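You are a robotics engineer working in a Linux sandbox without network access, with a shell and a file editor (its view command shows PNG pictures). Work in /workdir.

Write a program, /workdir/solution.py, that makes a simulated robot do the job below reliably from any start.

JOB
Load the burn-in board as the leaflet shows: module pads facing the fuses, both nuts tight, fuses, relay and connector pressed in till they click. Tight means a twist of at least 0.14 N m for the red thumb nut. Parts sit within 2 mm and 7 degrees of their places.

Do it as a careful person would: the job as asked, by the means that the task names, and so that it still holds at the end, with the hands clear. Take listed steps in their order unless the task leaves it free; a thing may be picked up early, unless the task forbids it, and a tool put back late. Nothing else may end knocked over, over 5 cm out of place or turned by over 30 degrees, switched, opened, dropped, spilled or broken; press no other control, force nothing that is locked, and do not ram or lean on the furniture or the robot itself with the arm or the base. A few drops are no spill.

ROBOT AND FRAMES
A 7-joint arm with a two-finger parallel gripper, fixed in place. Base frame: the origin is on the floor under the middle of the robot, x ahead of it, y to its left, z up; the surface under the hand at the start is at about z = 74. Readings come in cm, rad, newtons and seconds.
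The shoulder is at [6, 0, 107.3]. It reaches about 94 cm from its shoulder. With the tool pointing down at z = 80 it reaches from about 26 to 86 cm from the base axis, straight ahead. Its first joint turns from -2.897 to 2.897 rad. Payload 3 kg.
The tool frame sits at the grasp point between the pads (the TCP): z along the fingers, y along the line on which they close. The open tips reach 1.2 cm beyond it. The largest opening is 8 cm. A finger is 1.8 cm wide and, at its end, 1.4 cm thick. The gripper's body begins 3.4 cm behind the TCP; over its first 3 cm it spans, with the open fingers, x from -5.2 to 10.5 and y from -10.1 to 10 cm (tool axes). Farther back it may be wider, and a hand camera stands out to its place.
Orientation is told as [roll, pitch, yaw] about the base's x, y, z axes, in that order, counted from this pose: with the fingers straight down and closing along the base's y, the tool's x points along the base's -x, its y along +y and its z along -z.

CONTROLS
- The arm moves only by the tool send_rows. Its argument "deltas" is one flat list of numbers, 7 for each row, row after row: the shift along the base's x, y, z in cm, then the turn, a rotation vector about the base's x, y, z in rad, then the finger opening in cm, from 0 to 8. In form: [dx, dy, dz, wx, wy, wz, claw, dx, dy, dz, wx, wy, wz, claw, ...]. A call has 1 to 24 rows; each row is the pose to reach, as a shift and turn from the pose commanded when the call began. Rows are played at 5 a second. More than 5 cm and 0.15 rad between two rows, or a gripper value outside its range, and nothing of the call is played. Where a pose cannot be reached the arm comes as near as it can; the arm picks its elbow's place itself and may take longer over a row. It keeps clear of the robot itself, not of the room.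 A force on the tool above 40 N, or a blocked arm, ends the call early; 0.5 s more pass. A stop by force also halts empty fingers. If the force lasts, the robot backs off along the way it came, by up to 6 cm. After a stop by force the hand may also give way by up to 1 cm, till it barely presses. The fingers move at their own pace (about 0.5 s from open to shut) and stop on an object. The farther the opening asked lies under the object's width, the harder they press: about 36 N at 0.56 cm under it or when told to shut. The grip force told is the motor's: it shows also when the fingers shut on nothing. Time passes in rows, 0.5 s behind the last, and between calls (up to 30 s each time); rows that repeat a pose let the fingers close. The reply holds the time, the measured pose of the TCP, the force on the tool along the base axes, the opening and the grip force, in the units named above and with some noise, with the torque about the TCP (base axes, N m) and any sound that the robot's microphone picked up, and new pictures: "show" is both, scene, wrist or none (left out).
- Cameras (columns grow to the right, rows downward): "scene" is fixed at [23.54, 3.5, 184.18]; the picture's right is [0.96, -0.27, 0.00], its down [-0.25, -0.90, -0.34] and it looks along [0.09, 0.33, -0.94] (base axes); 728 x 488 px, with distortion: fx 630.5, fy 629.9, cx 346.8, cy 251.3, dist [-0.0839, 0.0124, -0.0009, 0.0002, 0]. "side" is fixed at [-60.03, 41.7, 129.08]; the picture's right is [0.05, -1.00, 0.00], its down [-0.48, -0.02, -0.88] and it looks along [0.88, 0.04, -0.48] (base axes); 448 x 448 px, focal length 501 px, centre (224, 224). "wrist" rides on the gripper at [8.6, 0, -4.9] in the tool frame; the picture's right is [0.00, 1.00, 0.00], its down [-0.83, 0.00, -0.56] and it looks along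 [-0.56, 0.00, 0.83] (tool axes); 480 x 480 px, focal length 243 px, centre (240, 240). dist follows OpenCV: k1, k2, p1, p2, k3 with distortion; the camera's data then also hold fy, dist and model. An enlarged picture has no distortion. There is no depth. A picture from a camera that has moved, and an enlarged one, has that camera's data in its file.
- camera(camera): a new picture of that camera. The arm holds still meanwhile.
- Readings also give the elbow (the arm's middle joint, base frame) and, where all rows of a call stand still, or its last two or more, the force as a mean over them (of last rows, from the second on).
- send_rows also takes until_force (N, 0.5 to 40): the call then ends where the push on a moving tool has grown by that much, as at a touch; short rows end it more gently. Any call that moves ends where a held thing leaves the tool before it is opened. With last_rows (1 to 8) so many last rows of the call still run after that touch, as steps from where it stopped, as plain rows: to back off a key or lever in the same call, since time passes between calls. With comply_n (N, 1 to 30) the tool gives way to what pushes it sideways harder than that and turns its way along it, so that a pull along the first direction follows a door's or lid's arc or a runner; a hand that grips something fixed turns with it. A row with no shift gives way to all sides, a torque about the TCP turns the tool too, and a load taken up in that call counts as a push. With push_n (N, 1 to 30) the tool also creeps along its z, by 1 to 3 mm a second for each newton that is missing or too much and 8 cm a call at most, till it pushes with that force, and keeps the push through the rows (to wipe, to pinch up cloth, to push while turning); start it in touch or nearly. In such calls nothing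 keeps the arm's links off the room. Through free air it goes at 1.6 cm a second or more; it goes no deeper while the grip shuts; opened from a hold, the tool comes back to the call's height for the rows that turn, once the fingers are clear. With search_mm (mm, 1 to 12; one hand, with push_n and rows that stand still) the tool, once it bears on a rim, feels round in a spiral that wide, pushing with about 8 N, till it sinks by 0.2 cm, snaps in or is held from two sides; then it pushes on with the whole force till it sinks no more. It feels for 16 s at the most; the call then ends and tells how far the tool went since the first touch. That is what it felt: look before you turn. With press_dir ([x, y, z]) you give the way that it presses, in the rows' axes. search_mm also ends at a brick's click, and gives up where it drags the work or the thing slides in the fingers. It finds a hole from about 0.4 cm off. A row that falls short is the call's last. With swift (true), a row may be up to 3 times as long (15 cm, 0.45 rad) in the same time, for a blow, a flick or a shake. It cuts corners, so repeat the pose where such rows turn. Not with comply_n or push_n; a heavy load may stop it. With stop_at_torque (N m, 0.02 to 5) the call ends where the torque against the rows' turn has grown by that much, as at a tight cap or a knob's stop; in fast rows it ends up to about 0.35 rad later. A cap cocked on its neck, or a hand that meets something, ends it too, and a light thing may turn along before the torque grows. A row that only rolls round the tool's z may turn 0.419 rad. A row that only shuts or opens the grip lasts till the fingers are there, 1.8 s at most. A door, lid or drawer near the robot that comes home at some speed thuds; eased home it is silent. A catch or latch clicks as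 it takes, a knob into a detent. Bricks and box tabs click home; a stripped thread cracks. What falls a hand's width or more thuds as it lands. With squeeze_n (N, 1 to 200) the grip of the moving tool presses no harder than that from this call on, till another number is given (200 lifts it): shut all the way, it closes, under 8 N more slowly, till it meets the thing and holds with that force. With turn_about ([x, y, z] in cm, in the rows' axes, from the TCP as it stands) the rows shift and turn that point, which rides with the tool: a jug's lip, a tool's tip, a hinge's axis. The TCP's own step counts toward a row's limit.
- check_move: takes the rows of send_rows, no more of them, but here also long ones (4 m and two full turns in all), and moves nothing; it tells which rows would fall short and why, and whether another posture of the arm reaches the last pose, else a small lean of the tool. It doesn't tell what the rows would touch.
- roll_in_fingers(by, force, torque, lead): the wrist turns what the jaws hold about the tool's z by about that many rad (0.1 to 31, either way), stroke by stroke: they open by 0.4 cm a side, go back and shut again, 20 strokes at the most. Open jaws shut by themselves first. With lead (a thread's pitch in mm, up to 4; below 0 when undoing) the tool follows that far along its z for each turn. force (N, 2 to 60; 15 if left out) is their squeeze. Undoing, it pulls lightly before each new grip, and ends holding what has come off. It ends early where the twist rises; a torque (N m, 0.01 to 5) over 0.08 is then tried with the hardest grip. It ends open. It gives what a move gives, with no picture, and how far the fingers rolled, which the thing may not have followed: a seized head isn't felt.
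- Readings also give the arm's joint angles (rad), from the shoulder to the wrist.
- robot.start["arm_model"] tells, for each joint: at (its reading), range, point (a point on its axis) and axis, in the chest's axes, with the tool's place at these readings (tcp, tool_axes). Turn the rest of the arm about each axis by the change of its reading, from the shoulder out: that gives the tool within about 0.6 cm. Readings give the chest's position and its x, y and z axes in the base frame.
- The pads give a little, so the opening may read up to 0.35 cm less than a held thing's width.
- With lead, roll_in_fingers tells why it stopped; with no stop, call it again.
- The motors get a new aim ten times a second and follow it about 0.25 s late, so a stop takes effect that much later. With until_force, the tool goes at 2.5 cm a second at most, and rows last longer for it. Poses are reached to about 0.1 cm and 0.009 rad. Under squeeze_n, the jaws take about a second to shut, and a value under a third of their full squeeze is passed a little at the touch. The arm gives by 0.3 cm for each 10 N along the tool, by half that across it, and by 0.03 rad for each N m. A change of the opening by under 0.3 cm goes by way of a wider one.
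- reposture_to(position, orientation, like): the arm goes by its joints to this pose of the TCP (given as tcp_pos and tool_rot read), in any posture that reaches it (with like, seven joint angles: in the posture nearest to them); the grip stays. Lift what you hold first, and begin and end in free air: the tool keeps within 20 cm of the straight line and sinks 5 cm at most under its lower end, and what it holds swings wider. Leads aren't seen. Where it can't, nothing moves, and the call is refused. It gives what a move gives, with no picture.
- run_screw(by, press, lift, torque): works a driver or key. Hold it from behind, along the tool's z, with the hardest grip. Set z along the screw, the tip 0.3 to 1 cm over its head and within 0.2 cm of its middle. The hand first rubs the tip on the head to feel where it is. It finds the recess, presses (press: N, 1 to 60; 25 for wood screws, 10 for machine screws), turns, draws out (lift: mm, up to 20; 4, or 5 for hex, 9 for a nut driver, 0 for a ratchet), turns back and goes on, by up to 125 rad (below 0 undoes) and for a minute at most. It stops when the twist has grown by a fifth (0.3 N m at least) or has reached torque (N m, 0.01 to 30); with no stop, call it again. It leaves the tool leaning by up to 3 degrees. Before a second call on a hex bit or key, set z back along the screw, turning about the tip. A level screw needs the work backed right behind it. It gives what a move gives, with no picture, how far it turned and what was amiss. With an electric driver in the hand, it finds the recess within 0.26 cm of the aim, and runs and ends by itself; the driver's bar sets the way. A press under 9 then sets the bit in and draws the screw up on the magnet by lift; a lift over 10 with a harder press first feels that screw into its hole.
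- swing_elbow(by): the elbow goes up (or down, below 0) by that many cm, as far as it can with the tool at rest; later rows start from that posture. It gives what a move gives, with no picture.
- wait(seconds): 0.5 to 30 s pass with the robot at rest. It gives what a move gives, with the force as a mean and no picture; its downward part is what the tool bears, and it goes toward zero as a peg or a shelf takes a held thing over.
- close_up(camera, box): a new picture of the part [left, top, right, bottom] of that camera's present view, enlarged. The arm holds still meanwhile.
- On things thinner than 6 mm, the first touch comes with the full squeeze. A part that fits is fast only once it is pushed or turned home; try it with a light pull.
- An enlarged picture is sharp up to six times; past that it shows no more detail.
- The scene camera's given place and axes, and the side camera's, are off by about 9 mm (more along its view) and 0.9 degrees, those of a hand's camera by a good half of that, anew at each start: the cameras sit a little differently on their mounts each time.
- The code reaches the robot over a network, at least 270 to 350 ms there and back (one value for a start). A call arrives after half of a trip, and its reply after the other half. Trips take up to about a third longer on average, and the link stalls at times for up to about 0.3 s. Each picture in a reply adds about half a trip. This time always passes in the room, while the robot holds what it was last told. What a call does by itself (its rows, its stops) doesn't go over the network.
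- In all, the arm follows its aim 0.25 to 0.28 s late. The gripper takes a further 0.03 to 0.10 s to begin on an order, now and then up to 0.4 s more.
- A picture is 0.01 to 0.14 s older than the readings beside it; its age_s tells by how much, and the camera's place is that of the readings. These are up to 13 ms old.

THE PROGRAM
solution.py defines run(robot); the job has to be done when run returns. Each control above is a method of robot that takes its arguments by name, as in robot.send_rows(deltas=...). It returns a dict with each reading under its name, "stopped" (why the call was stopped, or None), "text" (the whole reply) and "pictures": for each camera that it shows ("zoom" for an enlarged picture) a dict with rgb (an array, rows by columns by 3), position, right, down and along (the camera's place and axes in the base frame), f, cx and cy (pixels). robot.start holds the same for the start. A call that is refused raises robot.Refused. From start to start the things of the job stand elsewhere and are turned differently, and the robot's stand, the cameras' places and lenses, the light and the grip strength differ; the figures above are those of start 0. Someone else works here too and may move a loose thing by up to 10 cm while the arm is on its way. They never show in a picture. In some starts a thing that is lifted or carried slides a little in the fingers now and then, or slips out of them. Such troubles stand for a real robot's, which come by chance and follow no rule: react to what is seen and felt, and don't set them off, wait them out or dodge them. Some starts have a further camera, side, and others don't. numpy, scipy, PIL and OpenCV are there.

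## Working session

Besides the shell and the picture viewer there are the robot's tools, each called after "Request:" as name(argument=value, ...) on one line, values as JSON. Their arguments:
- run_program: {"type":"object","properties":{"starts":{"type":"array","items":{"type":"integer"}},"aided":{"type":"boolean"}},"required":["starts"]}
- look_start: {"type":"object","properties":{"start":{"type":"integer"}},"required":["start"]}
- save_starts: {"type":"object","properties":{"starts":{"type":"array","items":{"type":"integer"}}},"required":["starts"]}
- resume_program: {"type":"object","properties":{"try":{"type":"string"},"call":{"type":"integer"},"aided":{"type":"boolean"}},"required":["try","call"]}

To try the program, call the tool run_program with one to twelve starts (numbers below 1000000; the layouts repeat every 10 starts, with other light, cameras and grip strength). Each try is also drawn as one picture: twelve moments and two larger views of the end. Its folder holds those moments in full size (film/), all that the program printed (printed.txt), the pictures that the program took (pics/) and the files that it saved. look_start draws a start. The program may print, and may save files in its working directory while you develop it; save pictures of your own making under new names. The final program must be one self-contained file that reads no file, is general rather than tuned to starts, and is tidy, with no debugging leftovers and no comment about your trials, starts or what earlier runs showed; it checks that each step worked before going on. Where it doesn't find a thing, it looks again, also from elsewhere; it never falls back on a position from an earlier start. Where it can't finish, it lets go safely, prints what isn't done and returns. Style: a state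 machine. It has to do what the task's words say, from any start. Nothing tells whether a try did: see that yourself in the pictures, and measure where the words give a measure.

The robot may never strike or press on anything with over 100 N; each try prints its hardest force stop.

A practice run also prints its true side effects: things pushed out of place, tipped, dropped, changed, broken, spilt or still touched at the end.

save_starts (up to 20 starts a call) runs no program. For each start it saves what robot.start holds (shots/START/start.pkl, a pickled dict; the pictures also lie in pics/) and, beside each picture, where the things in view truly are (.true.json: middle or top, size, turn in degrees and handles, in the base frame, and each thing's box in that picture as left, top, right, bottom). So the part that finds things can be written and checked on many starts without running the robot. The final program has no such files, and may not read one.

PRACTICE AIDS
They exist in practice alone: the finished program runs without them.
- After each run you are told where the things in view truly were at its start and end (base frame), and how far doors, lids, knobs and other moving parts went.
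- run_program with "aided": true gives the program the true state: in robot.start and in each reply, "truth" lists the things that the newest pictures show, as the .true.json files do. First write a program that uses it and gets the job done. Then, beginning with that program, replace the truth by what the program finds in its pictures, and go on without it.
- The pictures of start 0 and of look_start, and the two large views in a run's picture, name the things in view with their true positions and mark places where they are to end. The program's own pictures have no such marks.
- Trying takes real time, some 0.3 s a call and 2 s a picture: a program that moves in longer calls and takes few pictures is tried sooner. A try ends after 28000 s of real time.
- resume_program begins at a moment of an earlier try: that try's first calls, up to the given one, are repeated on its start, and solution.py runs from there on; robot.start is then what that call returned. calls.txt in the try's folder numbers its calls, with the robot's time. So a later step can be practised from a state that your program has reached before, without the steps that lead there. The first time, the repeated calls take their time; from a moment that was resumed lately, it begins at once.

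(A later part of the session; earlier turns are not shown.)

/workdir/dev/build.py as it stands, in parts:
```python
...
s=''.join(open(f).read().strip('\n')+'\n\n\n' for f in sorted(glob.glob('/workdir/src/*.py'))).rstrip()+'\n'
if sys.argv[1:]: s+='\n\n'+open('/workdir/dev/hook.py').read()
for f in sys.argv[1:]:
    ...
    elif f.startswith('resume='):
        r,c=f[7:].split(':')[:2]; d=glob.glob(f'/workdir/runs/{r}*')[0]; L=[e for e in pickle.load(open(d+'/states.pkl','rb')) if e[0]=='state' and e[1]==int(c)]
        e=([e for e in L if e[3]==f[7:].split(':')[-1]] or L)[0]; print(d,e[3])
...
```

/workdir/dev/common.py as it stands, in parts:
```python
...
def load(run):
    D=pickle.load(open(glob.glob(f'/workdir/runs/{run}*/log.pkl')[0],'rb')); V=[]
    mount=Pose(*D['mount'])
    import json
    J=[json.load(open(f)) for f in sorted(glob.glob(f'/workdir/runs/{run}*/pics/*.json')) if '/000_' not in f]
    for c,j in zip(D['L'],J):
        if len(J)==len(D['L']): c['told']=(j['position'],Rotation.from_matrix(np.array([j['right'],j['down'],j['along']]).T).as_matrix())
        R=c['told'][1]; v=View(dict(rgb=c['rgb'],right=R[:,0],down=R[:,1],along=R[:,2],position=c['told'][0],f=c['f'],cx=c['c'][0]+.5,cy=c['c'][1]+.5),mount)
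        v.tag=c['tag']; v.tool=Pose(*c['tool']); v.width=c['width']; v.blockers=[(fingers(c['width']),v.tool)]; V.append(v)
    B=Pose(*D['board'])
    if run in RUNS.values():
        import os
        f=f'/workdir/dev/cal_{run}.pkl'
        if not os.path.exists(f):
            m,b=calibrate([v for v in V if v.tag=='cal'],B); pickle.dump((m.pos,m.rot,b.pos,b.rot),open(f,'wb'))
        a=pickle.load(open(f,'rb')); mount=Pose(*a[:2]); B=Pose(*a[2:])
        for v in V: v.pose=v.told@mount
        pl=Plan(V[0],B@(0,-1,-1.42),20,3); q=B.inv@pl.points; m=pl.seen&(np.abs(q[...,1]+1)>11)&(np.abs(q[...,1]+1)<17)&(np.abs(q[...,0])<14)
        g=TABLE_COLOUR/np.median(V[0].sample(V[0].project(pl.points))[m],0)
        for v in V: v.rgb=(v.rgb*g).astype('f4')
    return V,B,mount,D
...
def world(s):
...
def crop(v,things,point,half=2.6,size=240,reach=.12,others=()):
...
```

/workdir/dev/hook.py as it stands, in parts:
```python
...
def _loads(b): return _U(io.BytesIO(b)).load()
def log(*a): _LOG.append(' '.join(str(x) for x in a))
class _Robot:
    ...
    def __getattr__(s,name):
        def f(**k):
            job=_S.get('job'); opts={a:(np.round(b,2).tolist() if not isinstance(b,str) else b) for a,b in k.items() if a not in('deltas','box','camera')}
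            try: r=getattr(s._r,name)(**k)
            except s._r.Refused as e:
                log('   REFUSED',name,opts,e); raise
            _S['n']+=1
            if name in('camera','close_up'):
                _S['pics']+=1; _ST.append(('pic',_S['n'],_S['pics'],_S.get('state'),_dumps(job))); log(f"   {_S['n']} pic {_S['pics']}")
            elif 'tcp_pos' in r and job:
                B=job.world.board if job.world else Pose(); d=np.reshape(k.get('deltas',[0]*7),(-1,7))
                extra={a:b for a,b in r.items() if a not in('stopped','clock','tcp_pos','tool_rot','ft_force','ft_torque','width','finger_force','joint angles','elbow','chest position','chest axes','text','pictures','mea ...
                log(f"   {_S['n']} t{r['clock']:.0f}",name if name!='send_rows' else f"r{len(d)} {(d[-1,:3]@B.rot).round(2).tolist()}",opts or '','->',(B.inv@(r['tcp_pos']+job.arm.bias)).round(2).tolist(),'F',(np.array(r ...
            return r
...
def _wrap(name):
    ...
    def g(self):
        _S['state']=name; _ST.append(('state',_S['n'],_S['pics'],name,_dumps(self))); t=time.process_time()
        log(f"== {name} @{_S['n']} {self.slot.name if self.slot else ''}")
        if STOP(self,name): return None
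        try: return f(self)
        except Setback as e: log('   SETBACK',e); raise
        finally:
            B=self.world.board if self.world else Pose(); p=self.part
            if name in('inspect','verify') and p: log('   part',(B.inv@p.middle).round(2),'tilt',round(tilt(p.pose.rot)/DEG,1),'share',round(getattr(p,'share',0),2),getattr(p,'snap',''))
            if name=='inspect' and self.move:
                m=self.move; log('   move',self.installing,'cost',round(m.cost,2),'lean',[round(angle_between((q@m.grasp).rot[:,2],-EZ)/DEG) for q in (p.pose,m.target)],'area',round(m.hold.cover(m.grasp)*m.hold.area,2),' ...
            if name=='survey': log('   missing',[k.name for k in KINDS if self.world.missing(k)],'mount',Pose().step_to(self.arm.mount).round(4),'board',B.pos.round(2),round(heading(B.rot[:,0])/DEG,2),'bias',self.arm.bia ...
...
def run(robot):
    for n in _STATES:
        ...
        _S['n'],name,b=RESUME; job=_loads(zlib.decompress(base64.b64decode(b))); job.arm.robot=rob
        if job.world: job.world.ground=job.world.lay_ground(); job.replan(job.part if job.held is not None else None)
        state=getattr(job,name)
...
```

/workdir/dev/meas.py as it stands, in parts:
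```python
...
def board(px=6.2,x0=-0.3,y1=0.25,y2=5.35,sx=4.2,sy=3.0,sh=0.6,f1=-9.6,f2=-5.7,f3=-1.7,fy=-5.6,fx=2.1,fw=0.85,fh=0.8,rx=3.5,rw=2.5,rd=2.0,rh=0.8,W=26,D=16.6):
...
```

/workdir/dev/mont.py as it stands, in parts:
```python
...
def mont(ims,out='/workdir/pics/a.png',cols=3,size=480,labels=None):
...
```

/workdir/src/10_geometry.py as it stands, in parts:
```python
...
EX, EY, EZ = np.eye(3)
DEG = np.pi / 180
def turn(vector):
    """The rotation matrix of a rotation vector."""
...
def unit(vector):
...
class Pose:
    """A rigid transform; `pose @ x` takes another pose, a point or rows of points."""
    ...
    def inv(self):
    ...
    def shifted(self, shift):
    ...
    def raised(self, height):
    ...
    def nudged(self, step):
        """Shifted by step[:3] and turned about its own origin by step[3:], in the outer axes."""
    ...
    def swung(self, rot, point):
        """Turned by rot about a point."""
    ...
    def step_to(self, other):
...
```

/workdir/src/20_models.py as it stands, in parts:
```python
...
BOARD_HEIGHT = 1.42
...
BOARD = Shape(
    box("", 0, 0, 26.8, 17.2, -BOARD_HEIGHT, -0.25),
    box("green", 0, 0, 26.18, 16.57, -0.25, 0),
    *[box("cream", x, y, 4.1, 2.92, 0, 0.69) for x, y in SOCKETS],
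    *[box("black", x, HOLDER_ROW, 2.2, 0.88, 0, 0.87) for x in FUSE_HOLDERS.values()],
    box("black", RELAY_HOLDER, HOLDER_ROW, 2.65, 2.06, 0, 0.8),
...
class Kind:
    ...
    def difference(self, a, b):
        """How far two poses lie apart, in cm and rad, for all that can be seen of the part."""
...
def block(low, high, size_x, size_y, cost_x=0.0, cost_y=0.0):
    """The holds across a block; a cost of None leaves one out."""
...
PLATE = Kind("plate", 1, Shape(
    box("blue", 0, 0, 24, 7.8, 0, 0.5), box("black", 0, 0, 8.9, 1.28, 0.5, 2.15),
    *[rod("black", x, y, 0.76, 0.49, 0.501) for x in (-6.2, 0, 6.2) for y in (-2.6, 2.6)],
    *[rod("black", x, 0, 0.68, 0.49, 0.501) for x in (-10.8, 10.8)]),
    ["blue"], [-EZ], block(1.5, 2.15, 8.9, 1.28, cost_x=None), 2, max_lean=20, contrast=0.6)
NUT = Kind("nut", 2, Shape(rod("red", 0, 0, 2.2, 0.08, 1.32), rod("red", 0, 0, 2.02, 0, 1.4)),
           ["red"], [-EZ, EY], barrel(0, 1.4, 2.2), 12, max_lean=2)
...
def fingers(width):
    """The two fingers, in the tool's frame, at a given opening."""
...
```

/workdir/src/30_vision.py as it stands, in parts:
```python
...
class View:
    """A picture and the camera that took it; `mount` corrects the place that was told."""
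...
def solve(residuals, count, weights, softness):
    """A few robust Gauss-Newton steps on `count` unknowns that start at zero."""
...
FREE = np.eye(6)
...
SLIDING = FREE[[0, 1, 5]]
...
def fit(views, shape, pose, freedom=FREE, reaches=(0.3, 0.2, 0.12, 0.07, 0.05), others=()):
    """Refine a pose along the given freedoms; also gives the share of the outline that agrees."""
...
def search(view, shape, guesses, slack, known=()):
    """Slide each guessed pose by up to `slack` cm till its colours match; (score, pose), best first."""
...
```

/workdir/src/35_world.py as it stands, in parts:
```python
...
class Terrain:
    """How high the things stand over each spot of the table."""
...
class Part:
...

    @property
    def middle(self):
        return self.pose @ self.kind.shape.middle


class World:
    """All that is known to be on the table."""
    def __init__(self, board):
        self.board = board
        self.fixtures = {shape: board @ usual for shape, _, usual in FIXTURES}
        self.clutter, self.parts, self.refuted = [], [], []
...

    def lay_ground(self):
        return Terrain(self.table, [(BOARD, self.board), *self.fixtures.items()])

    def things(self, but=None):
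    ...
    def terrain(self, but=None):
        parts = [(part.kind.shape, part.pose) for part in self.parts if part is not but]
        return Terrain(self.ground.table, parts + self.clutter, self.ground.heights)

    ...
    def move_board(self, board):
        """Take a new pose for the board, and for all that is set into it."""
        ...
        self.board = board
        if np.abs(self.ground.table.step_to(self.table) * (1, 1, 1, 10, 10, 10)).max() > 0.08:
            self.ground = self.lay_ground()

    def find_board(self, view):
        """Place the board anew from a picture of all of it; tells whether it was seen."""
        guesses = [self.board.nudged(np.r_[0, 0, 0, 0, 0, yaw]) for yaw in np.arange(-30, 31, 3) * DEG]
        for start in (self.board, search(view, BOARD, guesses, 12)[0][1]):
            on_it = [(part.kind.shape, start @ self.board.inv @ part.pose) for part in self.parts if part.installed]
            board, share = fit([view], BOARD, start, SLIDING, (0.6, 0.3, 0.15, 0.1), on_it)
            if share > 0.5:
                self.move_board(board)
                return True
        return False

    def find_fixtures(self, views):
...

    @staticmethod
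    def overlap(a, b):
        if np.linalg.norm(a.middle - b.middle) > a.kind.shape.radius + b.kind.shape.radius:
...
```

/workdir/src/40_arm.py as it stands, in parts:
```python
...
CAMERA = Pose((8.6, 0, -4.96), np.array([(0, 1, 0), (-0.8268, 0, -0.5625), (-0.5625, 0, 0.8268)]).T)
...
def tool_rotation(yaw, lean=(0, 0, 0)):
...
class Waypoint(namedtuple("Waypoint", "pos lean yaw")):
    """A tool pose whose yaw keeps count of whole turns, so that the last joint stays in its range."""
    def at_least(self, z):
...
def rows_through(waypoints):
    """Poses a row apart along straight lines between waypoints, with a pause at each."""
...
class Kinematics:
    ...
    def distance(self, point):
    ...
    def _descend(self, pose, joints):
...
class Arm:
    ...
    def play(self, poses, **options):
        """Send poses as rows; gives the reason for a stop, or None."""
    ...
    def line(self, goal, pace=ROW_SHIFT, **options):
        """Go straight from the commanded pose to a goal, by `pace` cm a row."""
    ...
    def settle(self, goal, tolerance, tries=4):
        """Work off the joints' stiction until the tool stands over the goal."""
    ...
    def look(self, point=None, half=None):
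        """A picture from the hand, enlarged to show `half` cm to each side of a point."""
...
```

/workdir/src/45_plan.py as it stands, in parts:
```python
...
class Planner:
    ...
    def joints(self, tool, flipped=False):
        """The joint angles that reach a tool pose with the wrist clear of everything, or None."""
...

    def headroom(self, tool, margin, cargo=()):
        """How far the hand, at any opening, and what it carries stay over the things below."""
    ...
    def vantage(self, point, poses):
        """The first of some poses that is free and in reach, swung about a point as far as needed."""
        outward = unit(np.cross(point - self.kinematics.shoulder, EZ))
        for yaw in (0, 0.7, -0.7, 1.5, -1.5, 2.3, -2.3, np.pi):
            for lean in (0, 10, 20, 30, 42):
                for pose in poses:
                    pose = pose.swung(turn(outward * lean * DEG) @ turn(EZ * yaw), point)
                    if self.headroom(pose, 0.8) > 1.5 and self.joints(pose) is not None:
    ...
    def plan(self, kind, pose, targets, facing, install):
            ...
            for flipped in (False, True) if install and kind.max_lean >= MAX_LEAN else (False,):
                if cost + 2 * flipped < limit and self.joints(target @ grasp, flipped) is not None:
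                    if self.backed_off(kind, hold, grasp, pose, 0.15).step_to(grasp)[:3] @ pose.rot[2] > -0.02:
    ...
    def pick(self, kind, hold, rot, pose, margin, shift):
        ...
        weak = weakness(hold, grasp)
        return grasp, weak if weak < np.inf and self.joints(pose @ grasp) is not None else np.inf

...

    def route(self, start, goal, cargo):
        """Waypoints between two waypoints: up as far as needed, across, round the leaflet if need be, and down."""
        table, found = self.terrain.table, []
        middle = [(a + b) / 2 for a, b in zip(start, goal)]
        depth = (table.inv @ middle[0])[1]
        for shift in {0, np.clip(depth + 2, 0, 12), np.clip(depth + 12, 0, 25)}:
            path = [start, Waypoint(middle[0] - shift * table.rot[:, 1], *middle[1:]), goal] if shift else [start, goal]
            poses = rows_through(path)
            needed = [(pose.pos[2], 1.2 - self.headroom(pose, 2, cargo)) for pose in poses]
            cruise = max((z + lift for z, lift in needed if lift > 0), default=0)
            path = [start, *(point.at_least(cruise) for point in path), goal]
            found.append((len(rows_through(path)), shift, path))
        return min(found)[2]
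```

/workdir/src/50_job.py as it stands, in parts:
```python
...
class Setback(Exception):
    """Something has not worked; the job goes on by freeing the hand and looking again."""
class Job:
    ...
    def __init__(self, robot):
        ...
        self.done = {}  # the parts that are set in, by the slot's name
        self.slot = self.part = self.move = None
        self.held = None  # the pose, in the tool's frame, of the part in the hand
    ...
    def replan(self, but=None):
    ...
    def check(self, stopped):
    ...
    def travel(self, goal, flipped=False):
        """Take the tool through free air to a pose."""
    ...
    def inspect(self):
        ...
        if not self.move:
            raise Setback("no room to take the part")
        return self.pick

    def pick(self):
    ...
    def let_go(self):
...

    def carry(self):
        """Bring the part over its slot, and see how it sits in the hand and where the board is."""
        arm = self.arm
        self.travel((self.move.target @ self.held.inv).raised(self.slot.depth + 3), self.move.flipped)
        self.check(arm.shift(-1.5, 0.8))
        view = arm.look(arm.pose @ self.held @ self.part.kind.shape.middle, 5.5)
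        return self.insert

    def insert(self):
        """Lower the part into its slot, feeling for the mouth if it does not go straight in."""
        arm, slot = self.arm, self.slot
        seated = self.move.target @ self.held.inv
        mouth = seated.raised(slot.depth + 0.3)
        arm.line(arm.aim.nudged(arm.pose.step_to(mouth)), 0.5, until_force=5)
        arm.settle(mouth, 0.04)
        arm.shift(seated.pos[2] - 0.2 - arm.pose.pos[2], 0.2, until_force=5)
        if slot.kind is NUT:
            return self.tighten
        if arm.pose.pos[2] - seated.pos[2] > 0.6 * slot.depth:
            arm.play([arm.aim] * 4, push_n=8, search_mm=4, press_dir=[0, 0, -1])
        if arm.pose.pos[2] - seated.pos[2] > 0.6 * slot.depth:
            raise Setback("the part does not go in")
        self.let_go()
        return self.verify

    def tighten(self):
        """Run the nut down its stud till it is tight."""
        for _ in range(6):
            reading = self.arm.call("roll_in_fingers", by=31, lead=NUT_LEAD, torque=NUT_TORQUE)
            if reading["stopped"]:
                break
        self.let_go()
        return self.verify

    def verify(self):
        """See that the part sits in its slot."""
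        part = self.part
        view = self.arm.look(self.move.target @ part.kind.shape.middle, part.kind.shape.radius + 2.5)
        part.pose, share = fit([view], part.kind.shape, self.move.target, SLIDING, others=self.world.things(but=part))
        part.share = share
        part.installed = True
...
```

```bash
cd /workdir
sed -i "s/and not a.startswith('joints allow')}/and not a.startswith(('joints allow','stopped in'))}/" dev/hook.py
cat > dev/st.py <<'E'
from common import *
import json
from PIL import Image
exec(open('/workdir/dev/hook.py').read(),globals())
def rdir(run): return glob.glob(f'/workdir/runs/{run}*')[0]
def entries(run): return pickle.load(open(rdir(run)+'/states.pkl','rb'))
def revive(e,full=True):
    j=_loads(e[4])
    if j.world and full: j.world.ground=j.world.lay_ground(); j.replan()
    return j
def state(run,call,name=None): return revive([e for e in entries(run) if e[0]=='state' and e[1]==call and name in(None,e[3])][0])
def pics(run,names=None,full=False):
    """(entry, job, view) for each picture"""
    F=[f for f in sorted(glob.glob(rdir(run)+'/pics/*.json')) if '/000_' not in f and 'true' not in f]; E=[e for e in entries(run) if e[0]=='pic']
    for e,f in zip(E,F[len(F)-len(E):]):
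        if names and e[3] not in names: continue
        j=revive(e,full); d=json.load(open(f)); d['rgb']=np.array(Image.open(f[:-5]+'.png').convert('RGB'))
        v=View(d,j.arm.mount,j.arm.gain); v.tool=v.told@CAMERA.inv; v.blockers=[(fingers(j.arm.width),v.tool)]; yield e,j,v
E
ls runs/012_start1/pics | head -8; ls runs/012_start1/pics | wc -l; cat > dev/t15.py <<'E'
from st import *
j=state('012',238,'inspect'); p=j.part; K=j.arm.kinematics; print(p.middle,K.distance(p.middle),j.move)
for yaw in (0,1,2,-1):
    P=Pose(p.middle+EZ*6,tool_rotation(yaw)); print(j.planner.headroom(P,.8),K.solve(P),K._descend(P,[.5,0,0,2.8,0,.3,0]))
ims=[]
for run in ('011','012'):
  for e,j,v in pics(run,['carry']):
    k=j.part.kind; pred=v.tool@j.held; W=j.world; W.ground=W.lay_ground(); oth=W.things(j.part); R=v.tool.rot.T; Z=np.zeros(3)
    row=lambda t,r:np.array([np.r_[R[i],Z] for i in t]+[np.r_[Z,R[i]] for i in r]); out=[]
    for fr in (row((0,1),(1,)),row((0,1,2),(1,)),FREE):
        q,sh=fit([v],k.shape,pred,fr,(.25,.15,.1,.06),oth); d=pred.step_to(q); out.append(f"{sh:.2f} {(R@(q@k.shape.middle-pred@k.shape.middle)).round(2)} {(R@d[3:]).round(3)}")
    b,sh=fit([v],BOARD,W.board,SLIDING,(.4,.25,.12,.07),oth[1:]+[(k.shape,pred)]); d=W.board.step_to(b)
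    print(k.name[:3],' | '.join(out),f'| B {sh:.2f}',(d[:3]@W.board.rot)[:2].round(2),round(d[5]/DEG,2))
    ims.append(crop(v,[(k.shape,pred)],pred@k.shape.middle,3,330,others=oth))
mont(ims,cols=5,size=330)
E
python3 dev/t15.py
```

```text
122_zoom.json
122_zoom.png
125_zoom.json
125_zoom.png
127_zoom.json
127_zoom.png
139_zoom.json
139_zoom.png
52
[29.244 12.973 74.95 ] 26.608278104479833 Move(grasp=<common.Pose object at 0x7ff4aa3499d0>, hold=<common.Hold object at 0x7ff4b5f06f90>, target=<common.Pose object at 0x7ff4aa349af0>, flipped=False, cost=np.float64(0.003245074841984552))
3.910000028610227 None None
3.910000028610227 None None
3.910000028610227 None None
3.910000028610227 None None
mod 0.65 [-0.02 -0.02  0.  ] [-0.    -0.002  0.   ] | 0.67 [-0.06 -0.02  0.04] [0.    0.006 0.   ] | 0.68 [-0.08 -0.07  0.06] [0.029 0.009 0.042] | B 0.94 [-0.02 -0.02] 0.12
mod 0.66 [-0.06 -0.02 -0.  ] [-0.  0.  0.] | 0.65 [-0.08 -0.03  0.01] [-0.     0.001  0.   ] | 0.63 [-0.09 -0.06  0.02] [0.03  0.004 0.038] | B 0.90 [-0.03 -0.02] 0.05
mod 0.64 [-0.01 -0.01  0.  ] [0.    0.011 0.   ] | 0.67 [-0.02 -0.01  0.  ] [0.    0.011 0.   ] | 0.66 [-0.01  0.   -0.  ] [-0.022  0.011 -0.011] | B 0.89 [-0.06 -0.03] 0.02
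mod 0.65 [-0.02 -0.03 -0.  ] [ 0.    -0.002  0.   ] | 0.68 [-0.06 -0.03  0.04] [0.    0.006 0.   ] | 0.70 [-0.08 -0.07  0.05] [0.032 0.008 0.035] | B 0.97 [-0.05 -0.01] 0.07
mod 0.64 [-0.01 -0.02  0.  ] [ 0.    -0.003 -0.   ] | 0.68 [-0.05 -0.02  0.04] [ 0.     0.004 -0.   ] | 0.68 [-0.07 -0.06  0.07] [0.031 0.013 0.032] | B 0.94 [-0.03 -0.03] 0.06
mod 0.57 [-0.1  -0.02 -0.  ] [ 0. -0. -0.] | 0.60 [-0.03 -0.03 -0.05] [ 0.    -0.003 -0.   ] | 0.63 [-0.03 -0.01 -0.05] [-0.046  0.005 -0.021] | B 0.85 [-0.05 -0.23] 0.06
hoo 0.94 [-0.08 -0.02  0.  ] [-0.    -0.021  0.   ] | 0.91 [-0.08 -0.02 -0.01] [-0.    -0.018  0.   ] | 0.91 [-0.07 -0.02 -0.01] [-0.003 -0.014  0.037] | B 0.95 [-0.04 -0.35] -0.14
hoo 0.97 [-0.03 -0.02  0.  ] [-0.    -0.009  0.   ] | 0.97 [-0.02 -0.02 -0.01] [-0.     0.005  0.   ] | 1.00 [-0.02 -0.02 -0.01] [0.006 0.003 0.082] | B 0.99 [-0.08 -0.35] -0.09
hoo 0.97 [-0.01 -0.02  0.  ] [-0.    -0.004  0.   ] | 1.00 [-0.02 -0.02  0.01] [ 0.    -0.009  0.   ] | 1.00 [-0.02 -0.02  0.01] [-0.    -0.016 -0.019] | B 0.93 [-0.09 -0.34] -0.12
```

View /workdir/pics/a.png

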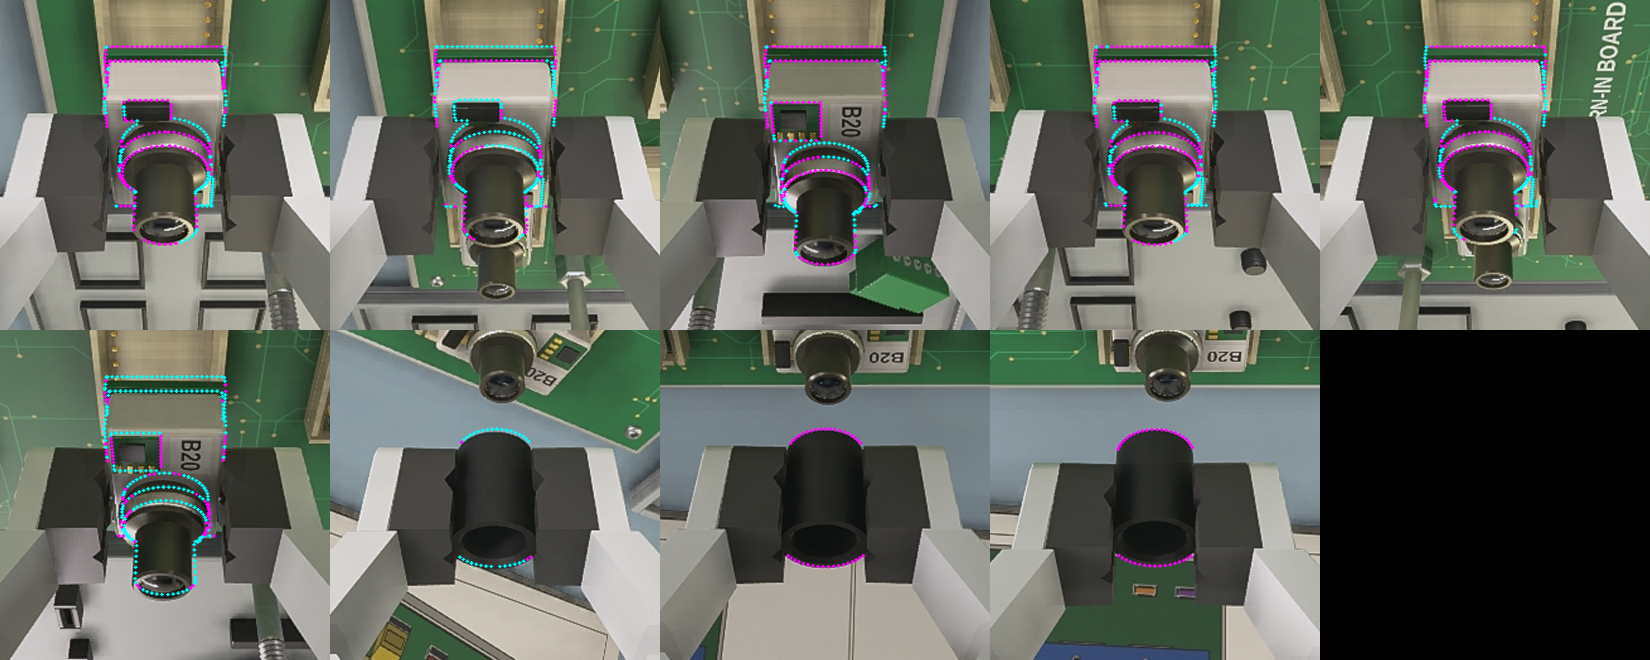

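```bash
cd /workdir; python3 - <<'E'
p='src/45_plan.py'; s=open(p).read()
s=s.replace('''    def headroom(self, tool, margin, cargo=()):''','''    def reaches(self, tool, flipped=False):
        """Whether the arm can come straight down to a pose."""
        return all(self.joints(tool.raised(height), flipped) is not None for height in (0, 4.5, 9))

    def headroom(self, tool, margin, cargo=()):''')
s=s.replace('''        outward = unit(np.cross(point - self.kinematics.shoulder, EZ))
''','''        axis = unit(np.cross(point - self.kinematics.shoulder, EZ)) * np.sign(self.kinematics.distance(point) - 45)
''').replace("turn(outward * lean * DEG)","turn(axis * lean * DEG)")
s=s.replace("self.joints(target @ grasp, flipped) is not None:","self.reaches(target @ grasp, flipped):").replace("self.joints(pose @ grasp) is not None else","self.reaches(pose @ grasp) else")
a=s.index("    def route(")
s=s[:a]+'''    def route(self, start, goal, cargo):
        """Waypoints between two: up as far as needed, across clear of the leaflet and the arm's base, and down."""
        table, shoulder, found = self.terrain.table, self.kinematics.shoulder, []
        middle = Waypoint(*((a + b) / 2 for a, b in zip(start, goal)))
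        depth = (table.inv @ middle.pos)[1]
        least = min(40, np.linalg.norm(start.pos - goal.pos))
        for shift in {0, np.clip(depth + 2, 0, 12), np.clip(depth + 12, 0, 25)}:
            via = middle.pos - shift * table.rot[:, 1]
            via += unit((via - shoulder) * (1, 1, 0)) * max(least - self.kinematics.distance(via), 0)
            path = [start, goal] if np.allclose(via, middle.pos) else [start, middle._replace(pos=via), goal]
            needed = [(pose.pos[2], 1.2 - self.headroom(pose, 2, cargo)) for pose in rows_through(path)]
            cruise = max((z + lift for z, lift in needed if lift > 0), default=0)
            path = [start, *(point.at_least(cruise) for point in path), goal]
            found.append((len(rows_through(path)), shift, path))
        return min(found)[2]
'''
open(p,'w').write(s)

p='src/35_world.py'; s=open(p).read()
s=s.replace('''        self.board = board
        self.fixtures = {''','''        self.board = self.laid_board = board
        self.table = board.raised(-BOARD_HEIGHT)
        self.fixtures = {''')
s=s.replace('''    @property
    def table(self):
        return self.board.raised(-BOARD_HEIGHT)

    def lay_ground(self):
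        return''','''    def lay_ground(self):
        self.laid_board = self.board
        return''').replace("Terrain(self.ground.table, parts","Terrain(self.table, parts").replace("self.ground.table.step_to(self.table)","self.laid_board.step_to(board)")
s=s.replace('''    def find_board(self, view):
        """Place the board anew from a picture of all of it; tells whether it was seen."""
        guesses = [self.board.nudged(np.r_[0, 0, 0, 0, 0, yaw]) for yaw in np.arange(-30, 31, 3) * DEG]
        for start in (self.board, search(view, BOARD, guesses, 12)[0][1]):
            on_it = [(part.kind.shape, start @ self.board.inv @ part.pose) for part in self.parts if part.installed]
            board, share = fit([view], BOARD, start, SLIDING, (0.6, 0.3, 0.15, 0.1), on_it)
            if share > 0.5:
                self.move_board(board)
                return True
        return False
''','''    def track_board(self, view, start=None):
        """Follow the board, which slides a little as it is worked on; tells whether it was seen."""
        start = start or self.board
        others = [(part.kind.shape, start @ self.board.inv @ part.pose if part.installed else part.pose)
                  for part in self.parts]
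        board, share = fit([view], BOARD, start, SLIDING, (0.5, 0.3, 0.15, 0.1, 0.07), others)
        self.share = share
        if share > 0.5:
            self.move_board(board)
        return share > 0.5

    def find_board(self, view):
        """Place the board anew from a picture of all of it; tells whether it was seen."""
        guesses = [self.board.nudged(np.r_[0, 0, 0, 0, 0, yaw]) for yaw in np.arange(-30, 31, 3) * DEG]
        return self.track_board(view) or self.track_board(view, search(view, BOARD, guesses, 12)[0][1])
''')
s=s.replace('''    @staticmethod
    def overlap(a, b):''','''    def locate_in_hand(self, part, view):
        """Place a held part exactly, allowing for its having slid; tells whether it was seen."""
        shape, others, axes = part.kind.shape, self.things(but=part), view.tool.rot.T
        sliding = np.block([[axes, np.zeros((3, 3))], [np.zeros(3), axes[1]]])
        level = np.r_[sliding[[0, 1, 3]], FREE[5:]] if part.kind is PLATE else sliding[[0, 1, 3]]
        pose, share = fit([view], shape, part.pose, level, (0.25, 0.15, 0.1, 0.06), others)
        if share < 0.45 or part.kind.difference(pose, part.pose)[0] > 0.13:
            starts = [part.pose.swung(turn(axes[1] * angle), view.tool.pos).shifted(axes[0] * x + axes[2] * z)
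                      for x, z, angle in ((0, 0, 0), (0, 0.5, 0), (0.5, 0, 0), (-0.5, 0, 0), (0, 0, 0.3), (0, 0, -0.3))]
            fits = [fit([view], shape, start, sliding, (0.5, 0.3, 0.2, 0.1, 0.06), others) for start in starts]
            pose, share = max(fits, key=lambda result: result[1])
        part.share, part.snap = share, f"{(axes @ (pose @ shape.middle - part.middle)).round(2)} {(axes @ part.pose.step_to(pose)[3:]).round(3)}"
        if share > 0.4:
            part.pose = pose
        return share > 0.4

    @staticmethod
    def overlap(a, b):''')
open(p,'w').write(s)

p='src/50_job.py'; s=open(p).read()
a=s.index("    def carry(self):"); b=s.index("    def tighten(self):")
s=s[:a]+'''    def carry(self):
        """Bring the part over its slot, and see how it sits in the hand and where the board is."""
        arm, world, part = self.arm, self.world, self.part
        self.travel(self.seated.raised(self.slot.depth + 3), self.move.flipped)
        self.check(arm.shift(-1.5, 0.8))
        view = arm.look(arm.pose @ self.held @ part.kind.shape.middle, 5.5)
        part.pose = view.tool @ self.held
        if not world.locate_in_hand(part, view):
            raise Setback("the part does not sit well in the fingers")
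        self.held = view.tool.inv @ part.pose
        if not world.track_board(view):
            raise Setback("the board is not where it was")
        return self.insert

    @property
    def seated(self):
        """The tool's pose with the held part in its slot."""
        return self.world.board @ self.seat @ self.held.inv

    def insert(self):
        """Lower the part into its slot, feeling for the mouth if it does not go straight in."""
        arm, slot, seated = self.arm, self.slot, self.seated
        mouth = seated.raised(slot.depth + 0.3)
        arm.line(arm.aim.nudged(arm.pose.step_to(mouth)), 0.5, until_force=5)
        arm.settle(mouth, 0.04)
        arm.shift(seated.pos[2] - 0.2 - arm.pose.pos[2], 0.2, until_force=5)
        if slot.kind is NUT:
            return self.tighten
        if arm.pose.pos[2] - seated.pos[2] > 0.6 * slot.depth:
            arm.play([arm.aim] * 4, push_n=8, search_mm=4, press_dir=[0, 0, -1])
        if arm.pose.pos[2] - seated.pos[2] > 0.6 * slot.depth:
            raise Setback("the part does not go in")
        self.let_go()
        return self.verify

'''+s[b:]
s=s.replace('''            raise Setback("no room to take the part")
''','''            raise Setback("no room to take the part")
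        self.seat = self.world.board.inv @ self.move.target
''').replace("self.slot = self.part = self.move = None","self.slot = self.part = self.move = self.seat = None")
s=s.replace('''        part = self.part
        view = self.arm.look(self.move.target @ part.kind.shape.middle, part.kind.shape.radius + 2.5)
        part.pose, share = fit([view], part.kind.shape, self.move.target, SLIDING, others=self.world.things(but=part))
''','''        world, part = self.world, self.part
        view = self.arm.look(part.middle, max(part.kind.shape.radius, 5.5))
        world.track_board(view)
        seat = world.board @ self.seat
        part.pose, share = fit([view], part.kind.shape, seat, SLIDING, others=world.things(but=part))
        part.snap = f"{(seat.step_to(part.pose)[:3] @ world.board.rot).round(2)}"
''')
open(p,'w').write(s)

p='dev/hook.py'; s=open(p).read()
s=s.replace("if name in('inspect','verify') and p: log('   part',(B.inv@p.middle).round(2),","if name in('inspect','verify','carry') and p: log('   part',(B.inv@p.middle).round(2).tolist(),")
s=s.replace("getattr(p,'snap',''))","getattr(p,'snap',''),*(('board',round(getattr(self.world,'share',0),2),((B.pos-self.world.table.pos)@B.rot)[:2].round(2)) if name!='inspect' else ()))")
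s=s.replace("'tool',(B.inv@p.pose@m.grasp).pos.round(2),(B.inv@m.target@m.grasp).pos.round(2))","'tool',(B.inv@p.pose@m.grasp).pos.round(2).tolist(),(B.inv@m.target@m.grasp).pos.round(2).tolist())")
s=s.replace("""'->',(B.inv@(r['tcp_pos']+job.arm.bias)).round(2).tolist(),""","""'->',('err '+str(((r['tcp_pos']+job.arm.bias-job.seated.pos)@B.rot).round(2).tolist()) if _S['state'] in('insert','tighten') and job.held is not None else (B.inv@(r['tcp_pos']+job.arm.bias)).round(2).tolist()),""")
s=s.replace("        if job.world: job.world.ground=","        if job.world and 'table' not in job.world.__dict__: job.world.table=job.world.board.raised(-BOARD_HEIGHT)\n        if job.world: job.world.ground=")
open(p,'w').write(s)
p='dev/st.py'; s=open(p).read()
s=s.replace("    if j.world and full:","    if j.world and 'table' not in j.world.__dict__: j.world.table=j.world.board.raised(-BOARD_HEIGHT)\n    if j.world and full:")
open(p,'w').write(s)
E
cat > dev/lg.sh <<'E'
#!/bin/bash
# lg.sh RUN [states regex] : the log with call details only for these states
awk -v re="^== (${2:-insert|tighten|press|lay_down|recover})" '/^== /{show=($0~re); if($0!~/^== (choose|carry|verify)/||show)print; next} / pic [0-9]+$/{next} show||/^   (part|move|SETBACK|REFUSED|missing|cpu)|^[A-Z]|^  File/{print}' /workdir/runs/$1*/log.txt | sed "s/{'until_force': \([0-9.]*\)}/u\1/; s/stopped in row [0-9]*: //; s/, /,/g" | cut -c1-${3:-170}
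E
chmod +x dev/lg.sh; python3 dev/build.py "stop=len(job.done)>=15" resume=012:238
```

```text
/workdir/runs/012_start1 choose
```

Request:
resume_program(try="012_start1", call=138)

```text
start 1: the program ran to its end; ended at 238 s after 2 calls; force stops 1, the hardest at 40 N; side effects: none; picture: runs/013_start1/film.png
truly, at the start (base frame, cm): camera module middle [65.8, 45.2, 75.3], turned -92.0 degrees; lens hood middle [50.6, 50.6, 74.9], turned 160.0 degrees; camera module middle [36.8, 28.9, 75.8], turned -109.0 degrees; lens hood middle [34.7, 20.9, 74.9], turned -111.0 degrees; camera module middle [30.7, 32.5, 75.3], turned -165.0 degrees; lens hood middle [38.7, 49.8, 74.9], turned -163.0 degrees; camera module middle [44.2, 48.3, 75.3], turned 150.0 degrees; lens hood middle [65.2, 32.3, 74.9], turned -97.0 degrees; camera module middle [60.5, 45.6, 75.3], turned 104.0 degrees; lens hood middle [29.2, 13.0, 74.9], turned -179.0 degrees; camera module middle [46.2, 40.4, 75.8], turned 163.0 degrees; lens hood middle [34.1, 16.9, 74.9], turned -146.0 degrees; hold-down plate middle [58.2, -28.0, 76.5], turned -48.0 degrees; red thumb nut middle [33.3, 4.9, 74.7], turned -13.0 degrees; red thumb nut middle [38.9, -37.2, 74.7], turned 27.0 degrees; purple blade fuse middle [44.6, -36.9, 74.3], turned -94.0 degrees
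truly, at the end (base frame, cm): camera module middle [52.4, 10.1, 77.0], turned -88.0 degrees; lens hood middle [50.6, 50.6, 74.9], turned 160.0 degrees; camera module middle [47.3, 9.9, 77.0], turned -89.0 degrees; lens hood middle [34.7, 20.9, 74.9], turned -111.0 degrees; camera module middle [52.2, 16.2, 77.0], turned -88.0 degrees; lens hood middle [38.7, 49.8, 74.9], turned -163.0 degrees; camera module middle [47.1, 16.1, 77.0], turned -89.0 degrees; lens hood middle [65.2, 32.3, 74.9], turned -97.0 degrees; camera module middle [52.6, 3.9, 77.0], turned -88.0 degrees; lens hood middle [29.2, 13.0, 74.9], turned -179.0 degrees; camera module middle [46.2, 40.4, 75.8], turned 163.0 degrees; lens hood middle [34.1, 16.9, 74.9], turned -146.0 degrees; hold-down plate middle [58.2, -28.0, 76.5], turned -48.0 degrees; red thumb nut middle [33.3, 4.9, 74.7], turned -13.0 degrees; red thumb nut middle [38.9, -37.2, 74.7], turned 27.0 degrees; purple blade fuse middle [44.6, -36.9, 74.3], turned -94.0 degrees
hood 4: stopped in row 4: the force on the tool passed its limit at 40 N (the readings are from after the stop); the commanded pose is now the measured one
not done: hood 4
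not done: hood 5
not done: hood 6
not done: plate
not done: nut 1
not done: nut 2
not done: purple fuse
not done: orange fuse
not done: red fuse
not done: relay
not done: connector
real 21 sim 237.8 calls 240 pics 0 done 9
```

```bash
cd /workdir; sed -n '1p;100,101p;237,241p' runs/012_start1/calls.txt
```

```text
1 0.2 s camera
100 160.1 s close_up
101 164.2 s send_rows
237 417.3 s send_rows
238 417.6 s close_up
239 420.6 s send_rows
240 420.9 s close_up
241 424.9 s send_rows
```

Request:
resume_program(try="012_start1", call=238)

```text
start 1: the program ran to its end; ended at 452 s after 14 calls; force stops 0; side effects: none; picture: runs/014_start1/film.png
truly, at the start (base frame, cm): camera module middle [65.8, 45.2, 75.3], turned -92.0 degrees; lens hood middle [50.6, 50.6, 74.9], turned 160.0 degrees; camera module middle [36.8, 28.9, 75.8], turned -109.0 degrees; lens hood middle [34.7, 20.9, 74.9], turned -111.0 degrees; camera module middle [30.7, 32.5, 75.3], turned -165.0 degrees; lens hood middle [38.7, 49.8, 74.9], turned -163.0 degrees; camera module middle [44.2, 48.3, 75.3], turned 150.0 degrees; lens hood middle [65.2, 32.3, 74.9], turned -97.0 degrees; camera module middle [60.5, 45.6, 75.3], turned 104.0 degrees; lens hood middle [29.2, 13.0, 74.9], turned -179.0 degrees; camera module middle [46.2, 40.4, 75.8], turned 163.0 degrees; lens hood middle [34.1, 16.9, 74.9], turned -146.0 degrees; hold-down plate middle [58.2, -28.0, 76.5], turned -48.0 degrees; red thumb nut middle [33.3, 4.9, 74.7], turned -13.0 degrees; red thumb nut middle [38.9, -37.2, 74.7], turned 27.0 degrees; purple blade fuse middle [44.6, -36.9, 74.3], turned -94.0 degrees
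truly, at the end (base frame, cm): camera module middle [53.3, 8.3, 77.0], turned -90.0 degrees; lens hood middle [52.0, 18.0, 76.1], turned 179.0 degrees; camera module middle [48.0, 8.4, 77.0], turned -90.0 degrees; lens hood middle [34.7, 20.9, 74.9], turned -111.0 degrees; camera module middle [53.3, 14.6, 77.0], turned -90.0 degrees; lens hood middle [38.6, 49.9, 74.9], turned -165.0 degrees; camera module middle [48.1, 14.6, 77.0], turned -90.0 degrees; lens hood middle [50.4, 1.7, 76.4], turned -149.0 degrees; camera module middle [53.3, 2.2, 77.0], turned -90.0 degrees; lens hood middle [29.2, 13.0, 74.9], turned -179.0 degrees; camera module middle [48.0, 2.1, 77.0], turned -90.0 degrees; lens hood middle [41.3, 15.4, 76.3], turned -130.0 degrees; hold-down plate middle [58.2, -28.0, 76.5], turned -48.0 degrees; red thumb nut middle [33.3, 4.9, 74.7], turned -13.0 degrees; red thumb nut middle [38.9, -37.2, 74.7], turned 27.0 degrees; purple blade fuse middle [44.6, -36.9, 74.3], turned -94.0 degrees
hood 4: stopped in row 1: the held thing left the tool; the commanded pose is now the measured one
not done: hood 4
not done: hood 5
not done: hood 6
not done: plate
not done: nut 1
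not done: nut 2
not done: purple fuse
not done: orange fuse
not done: red fuse
not done: relay
not done: connector
real 26 sim 452.0 calls 252 pics 2 done 9
```

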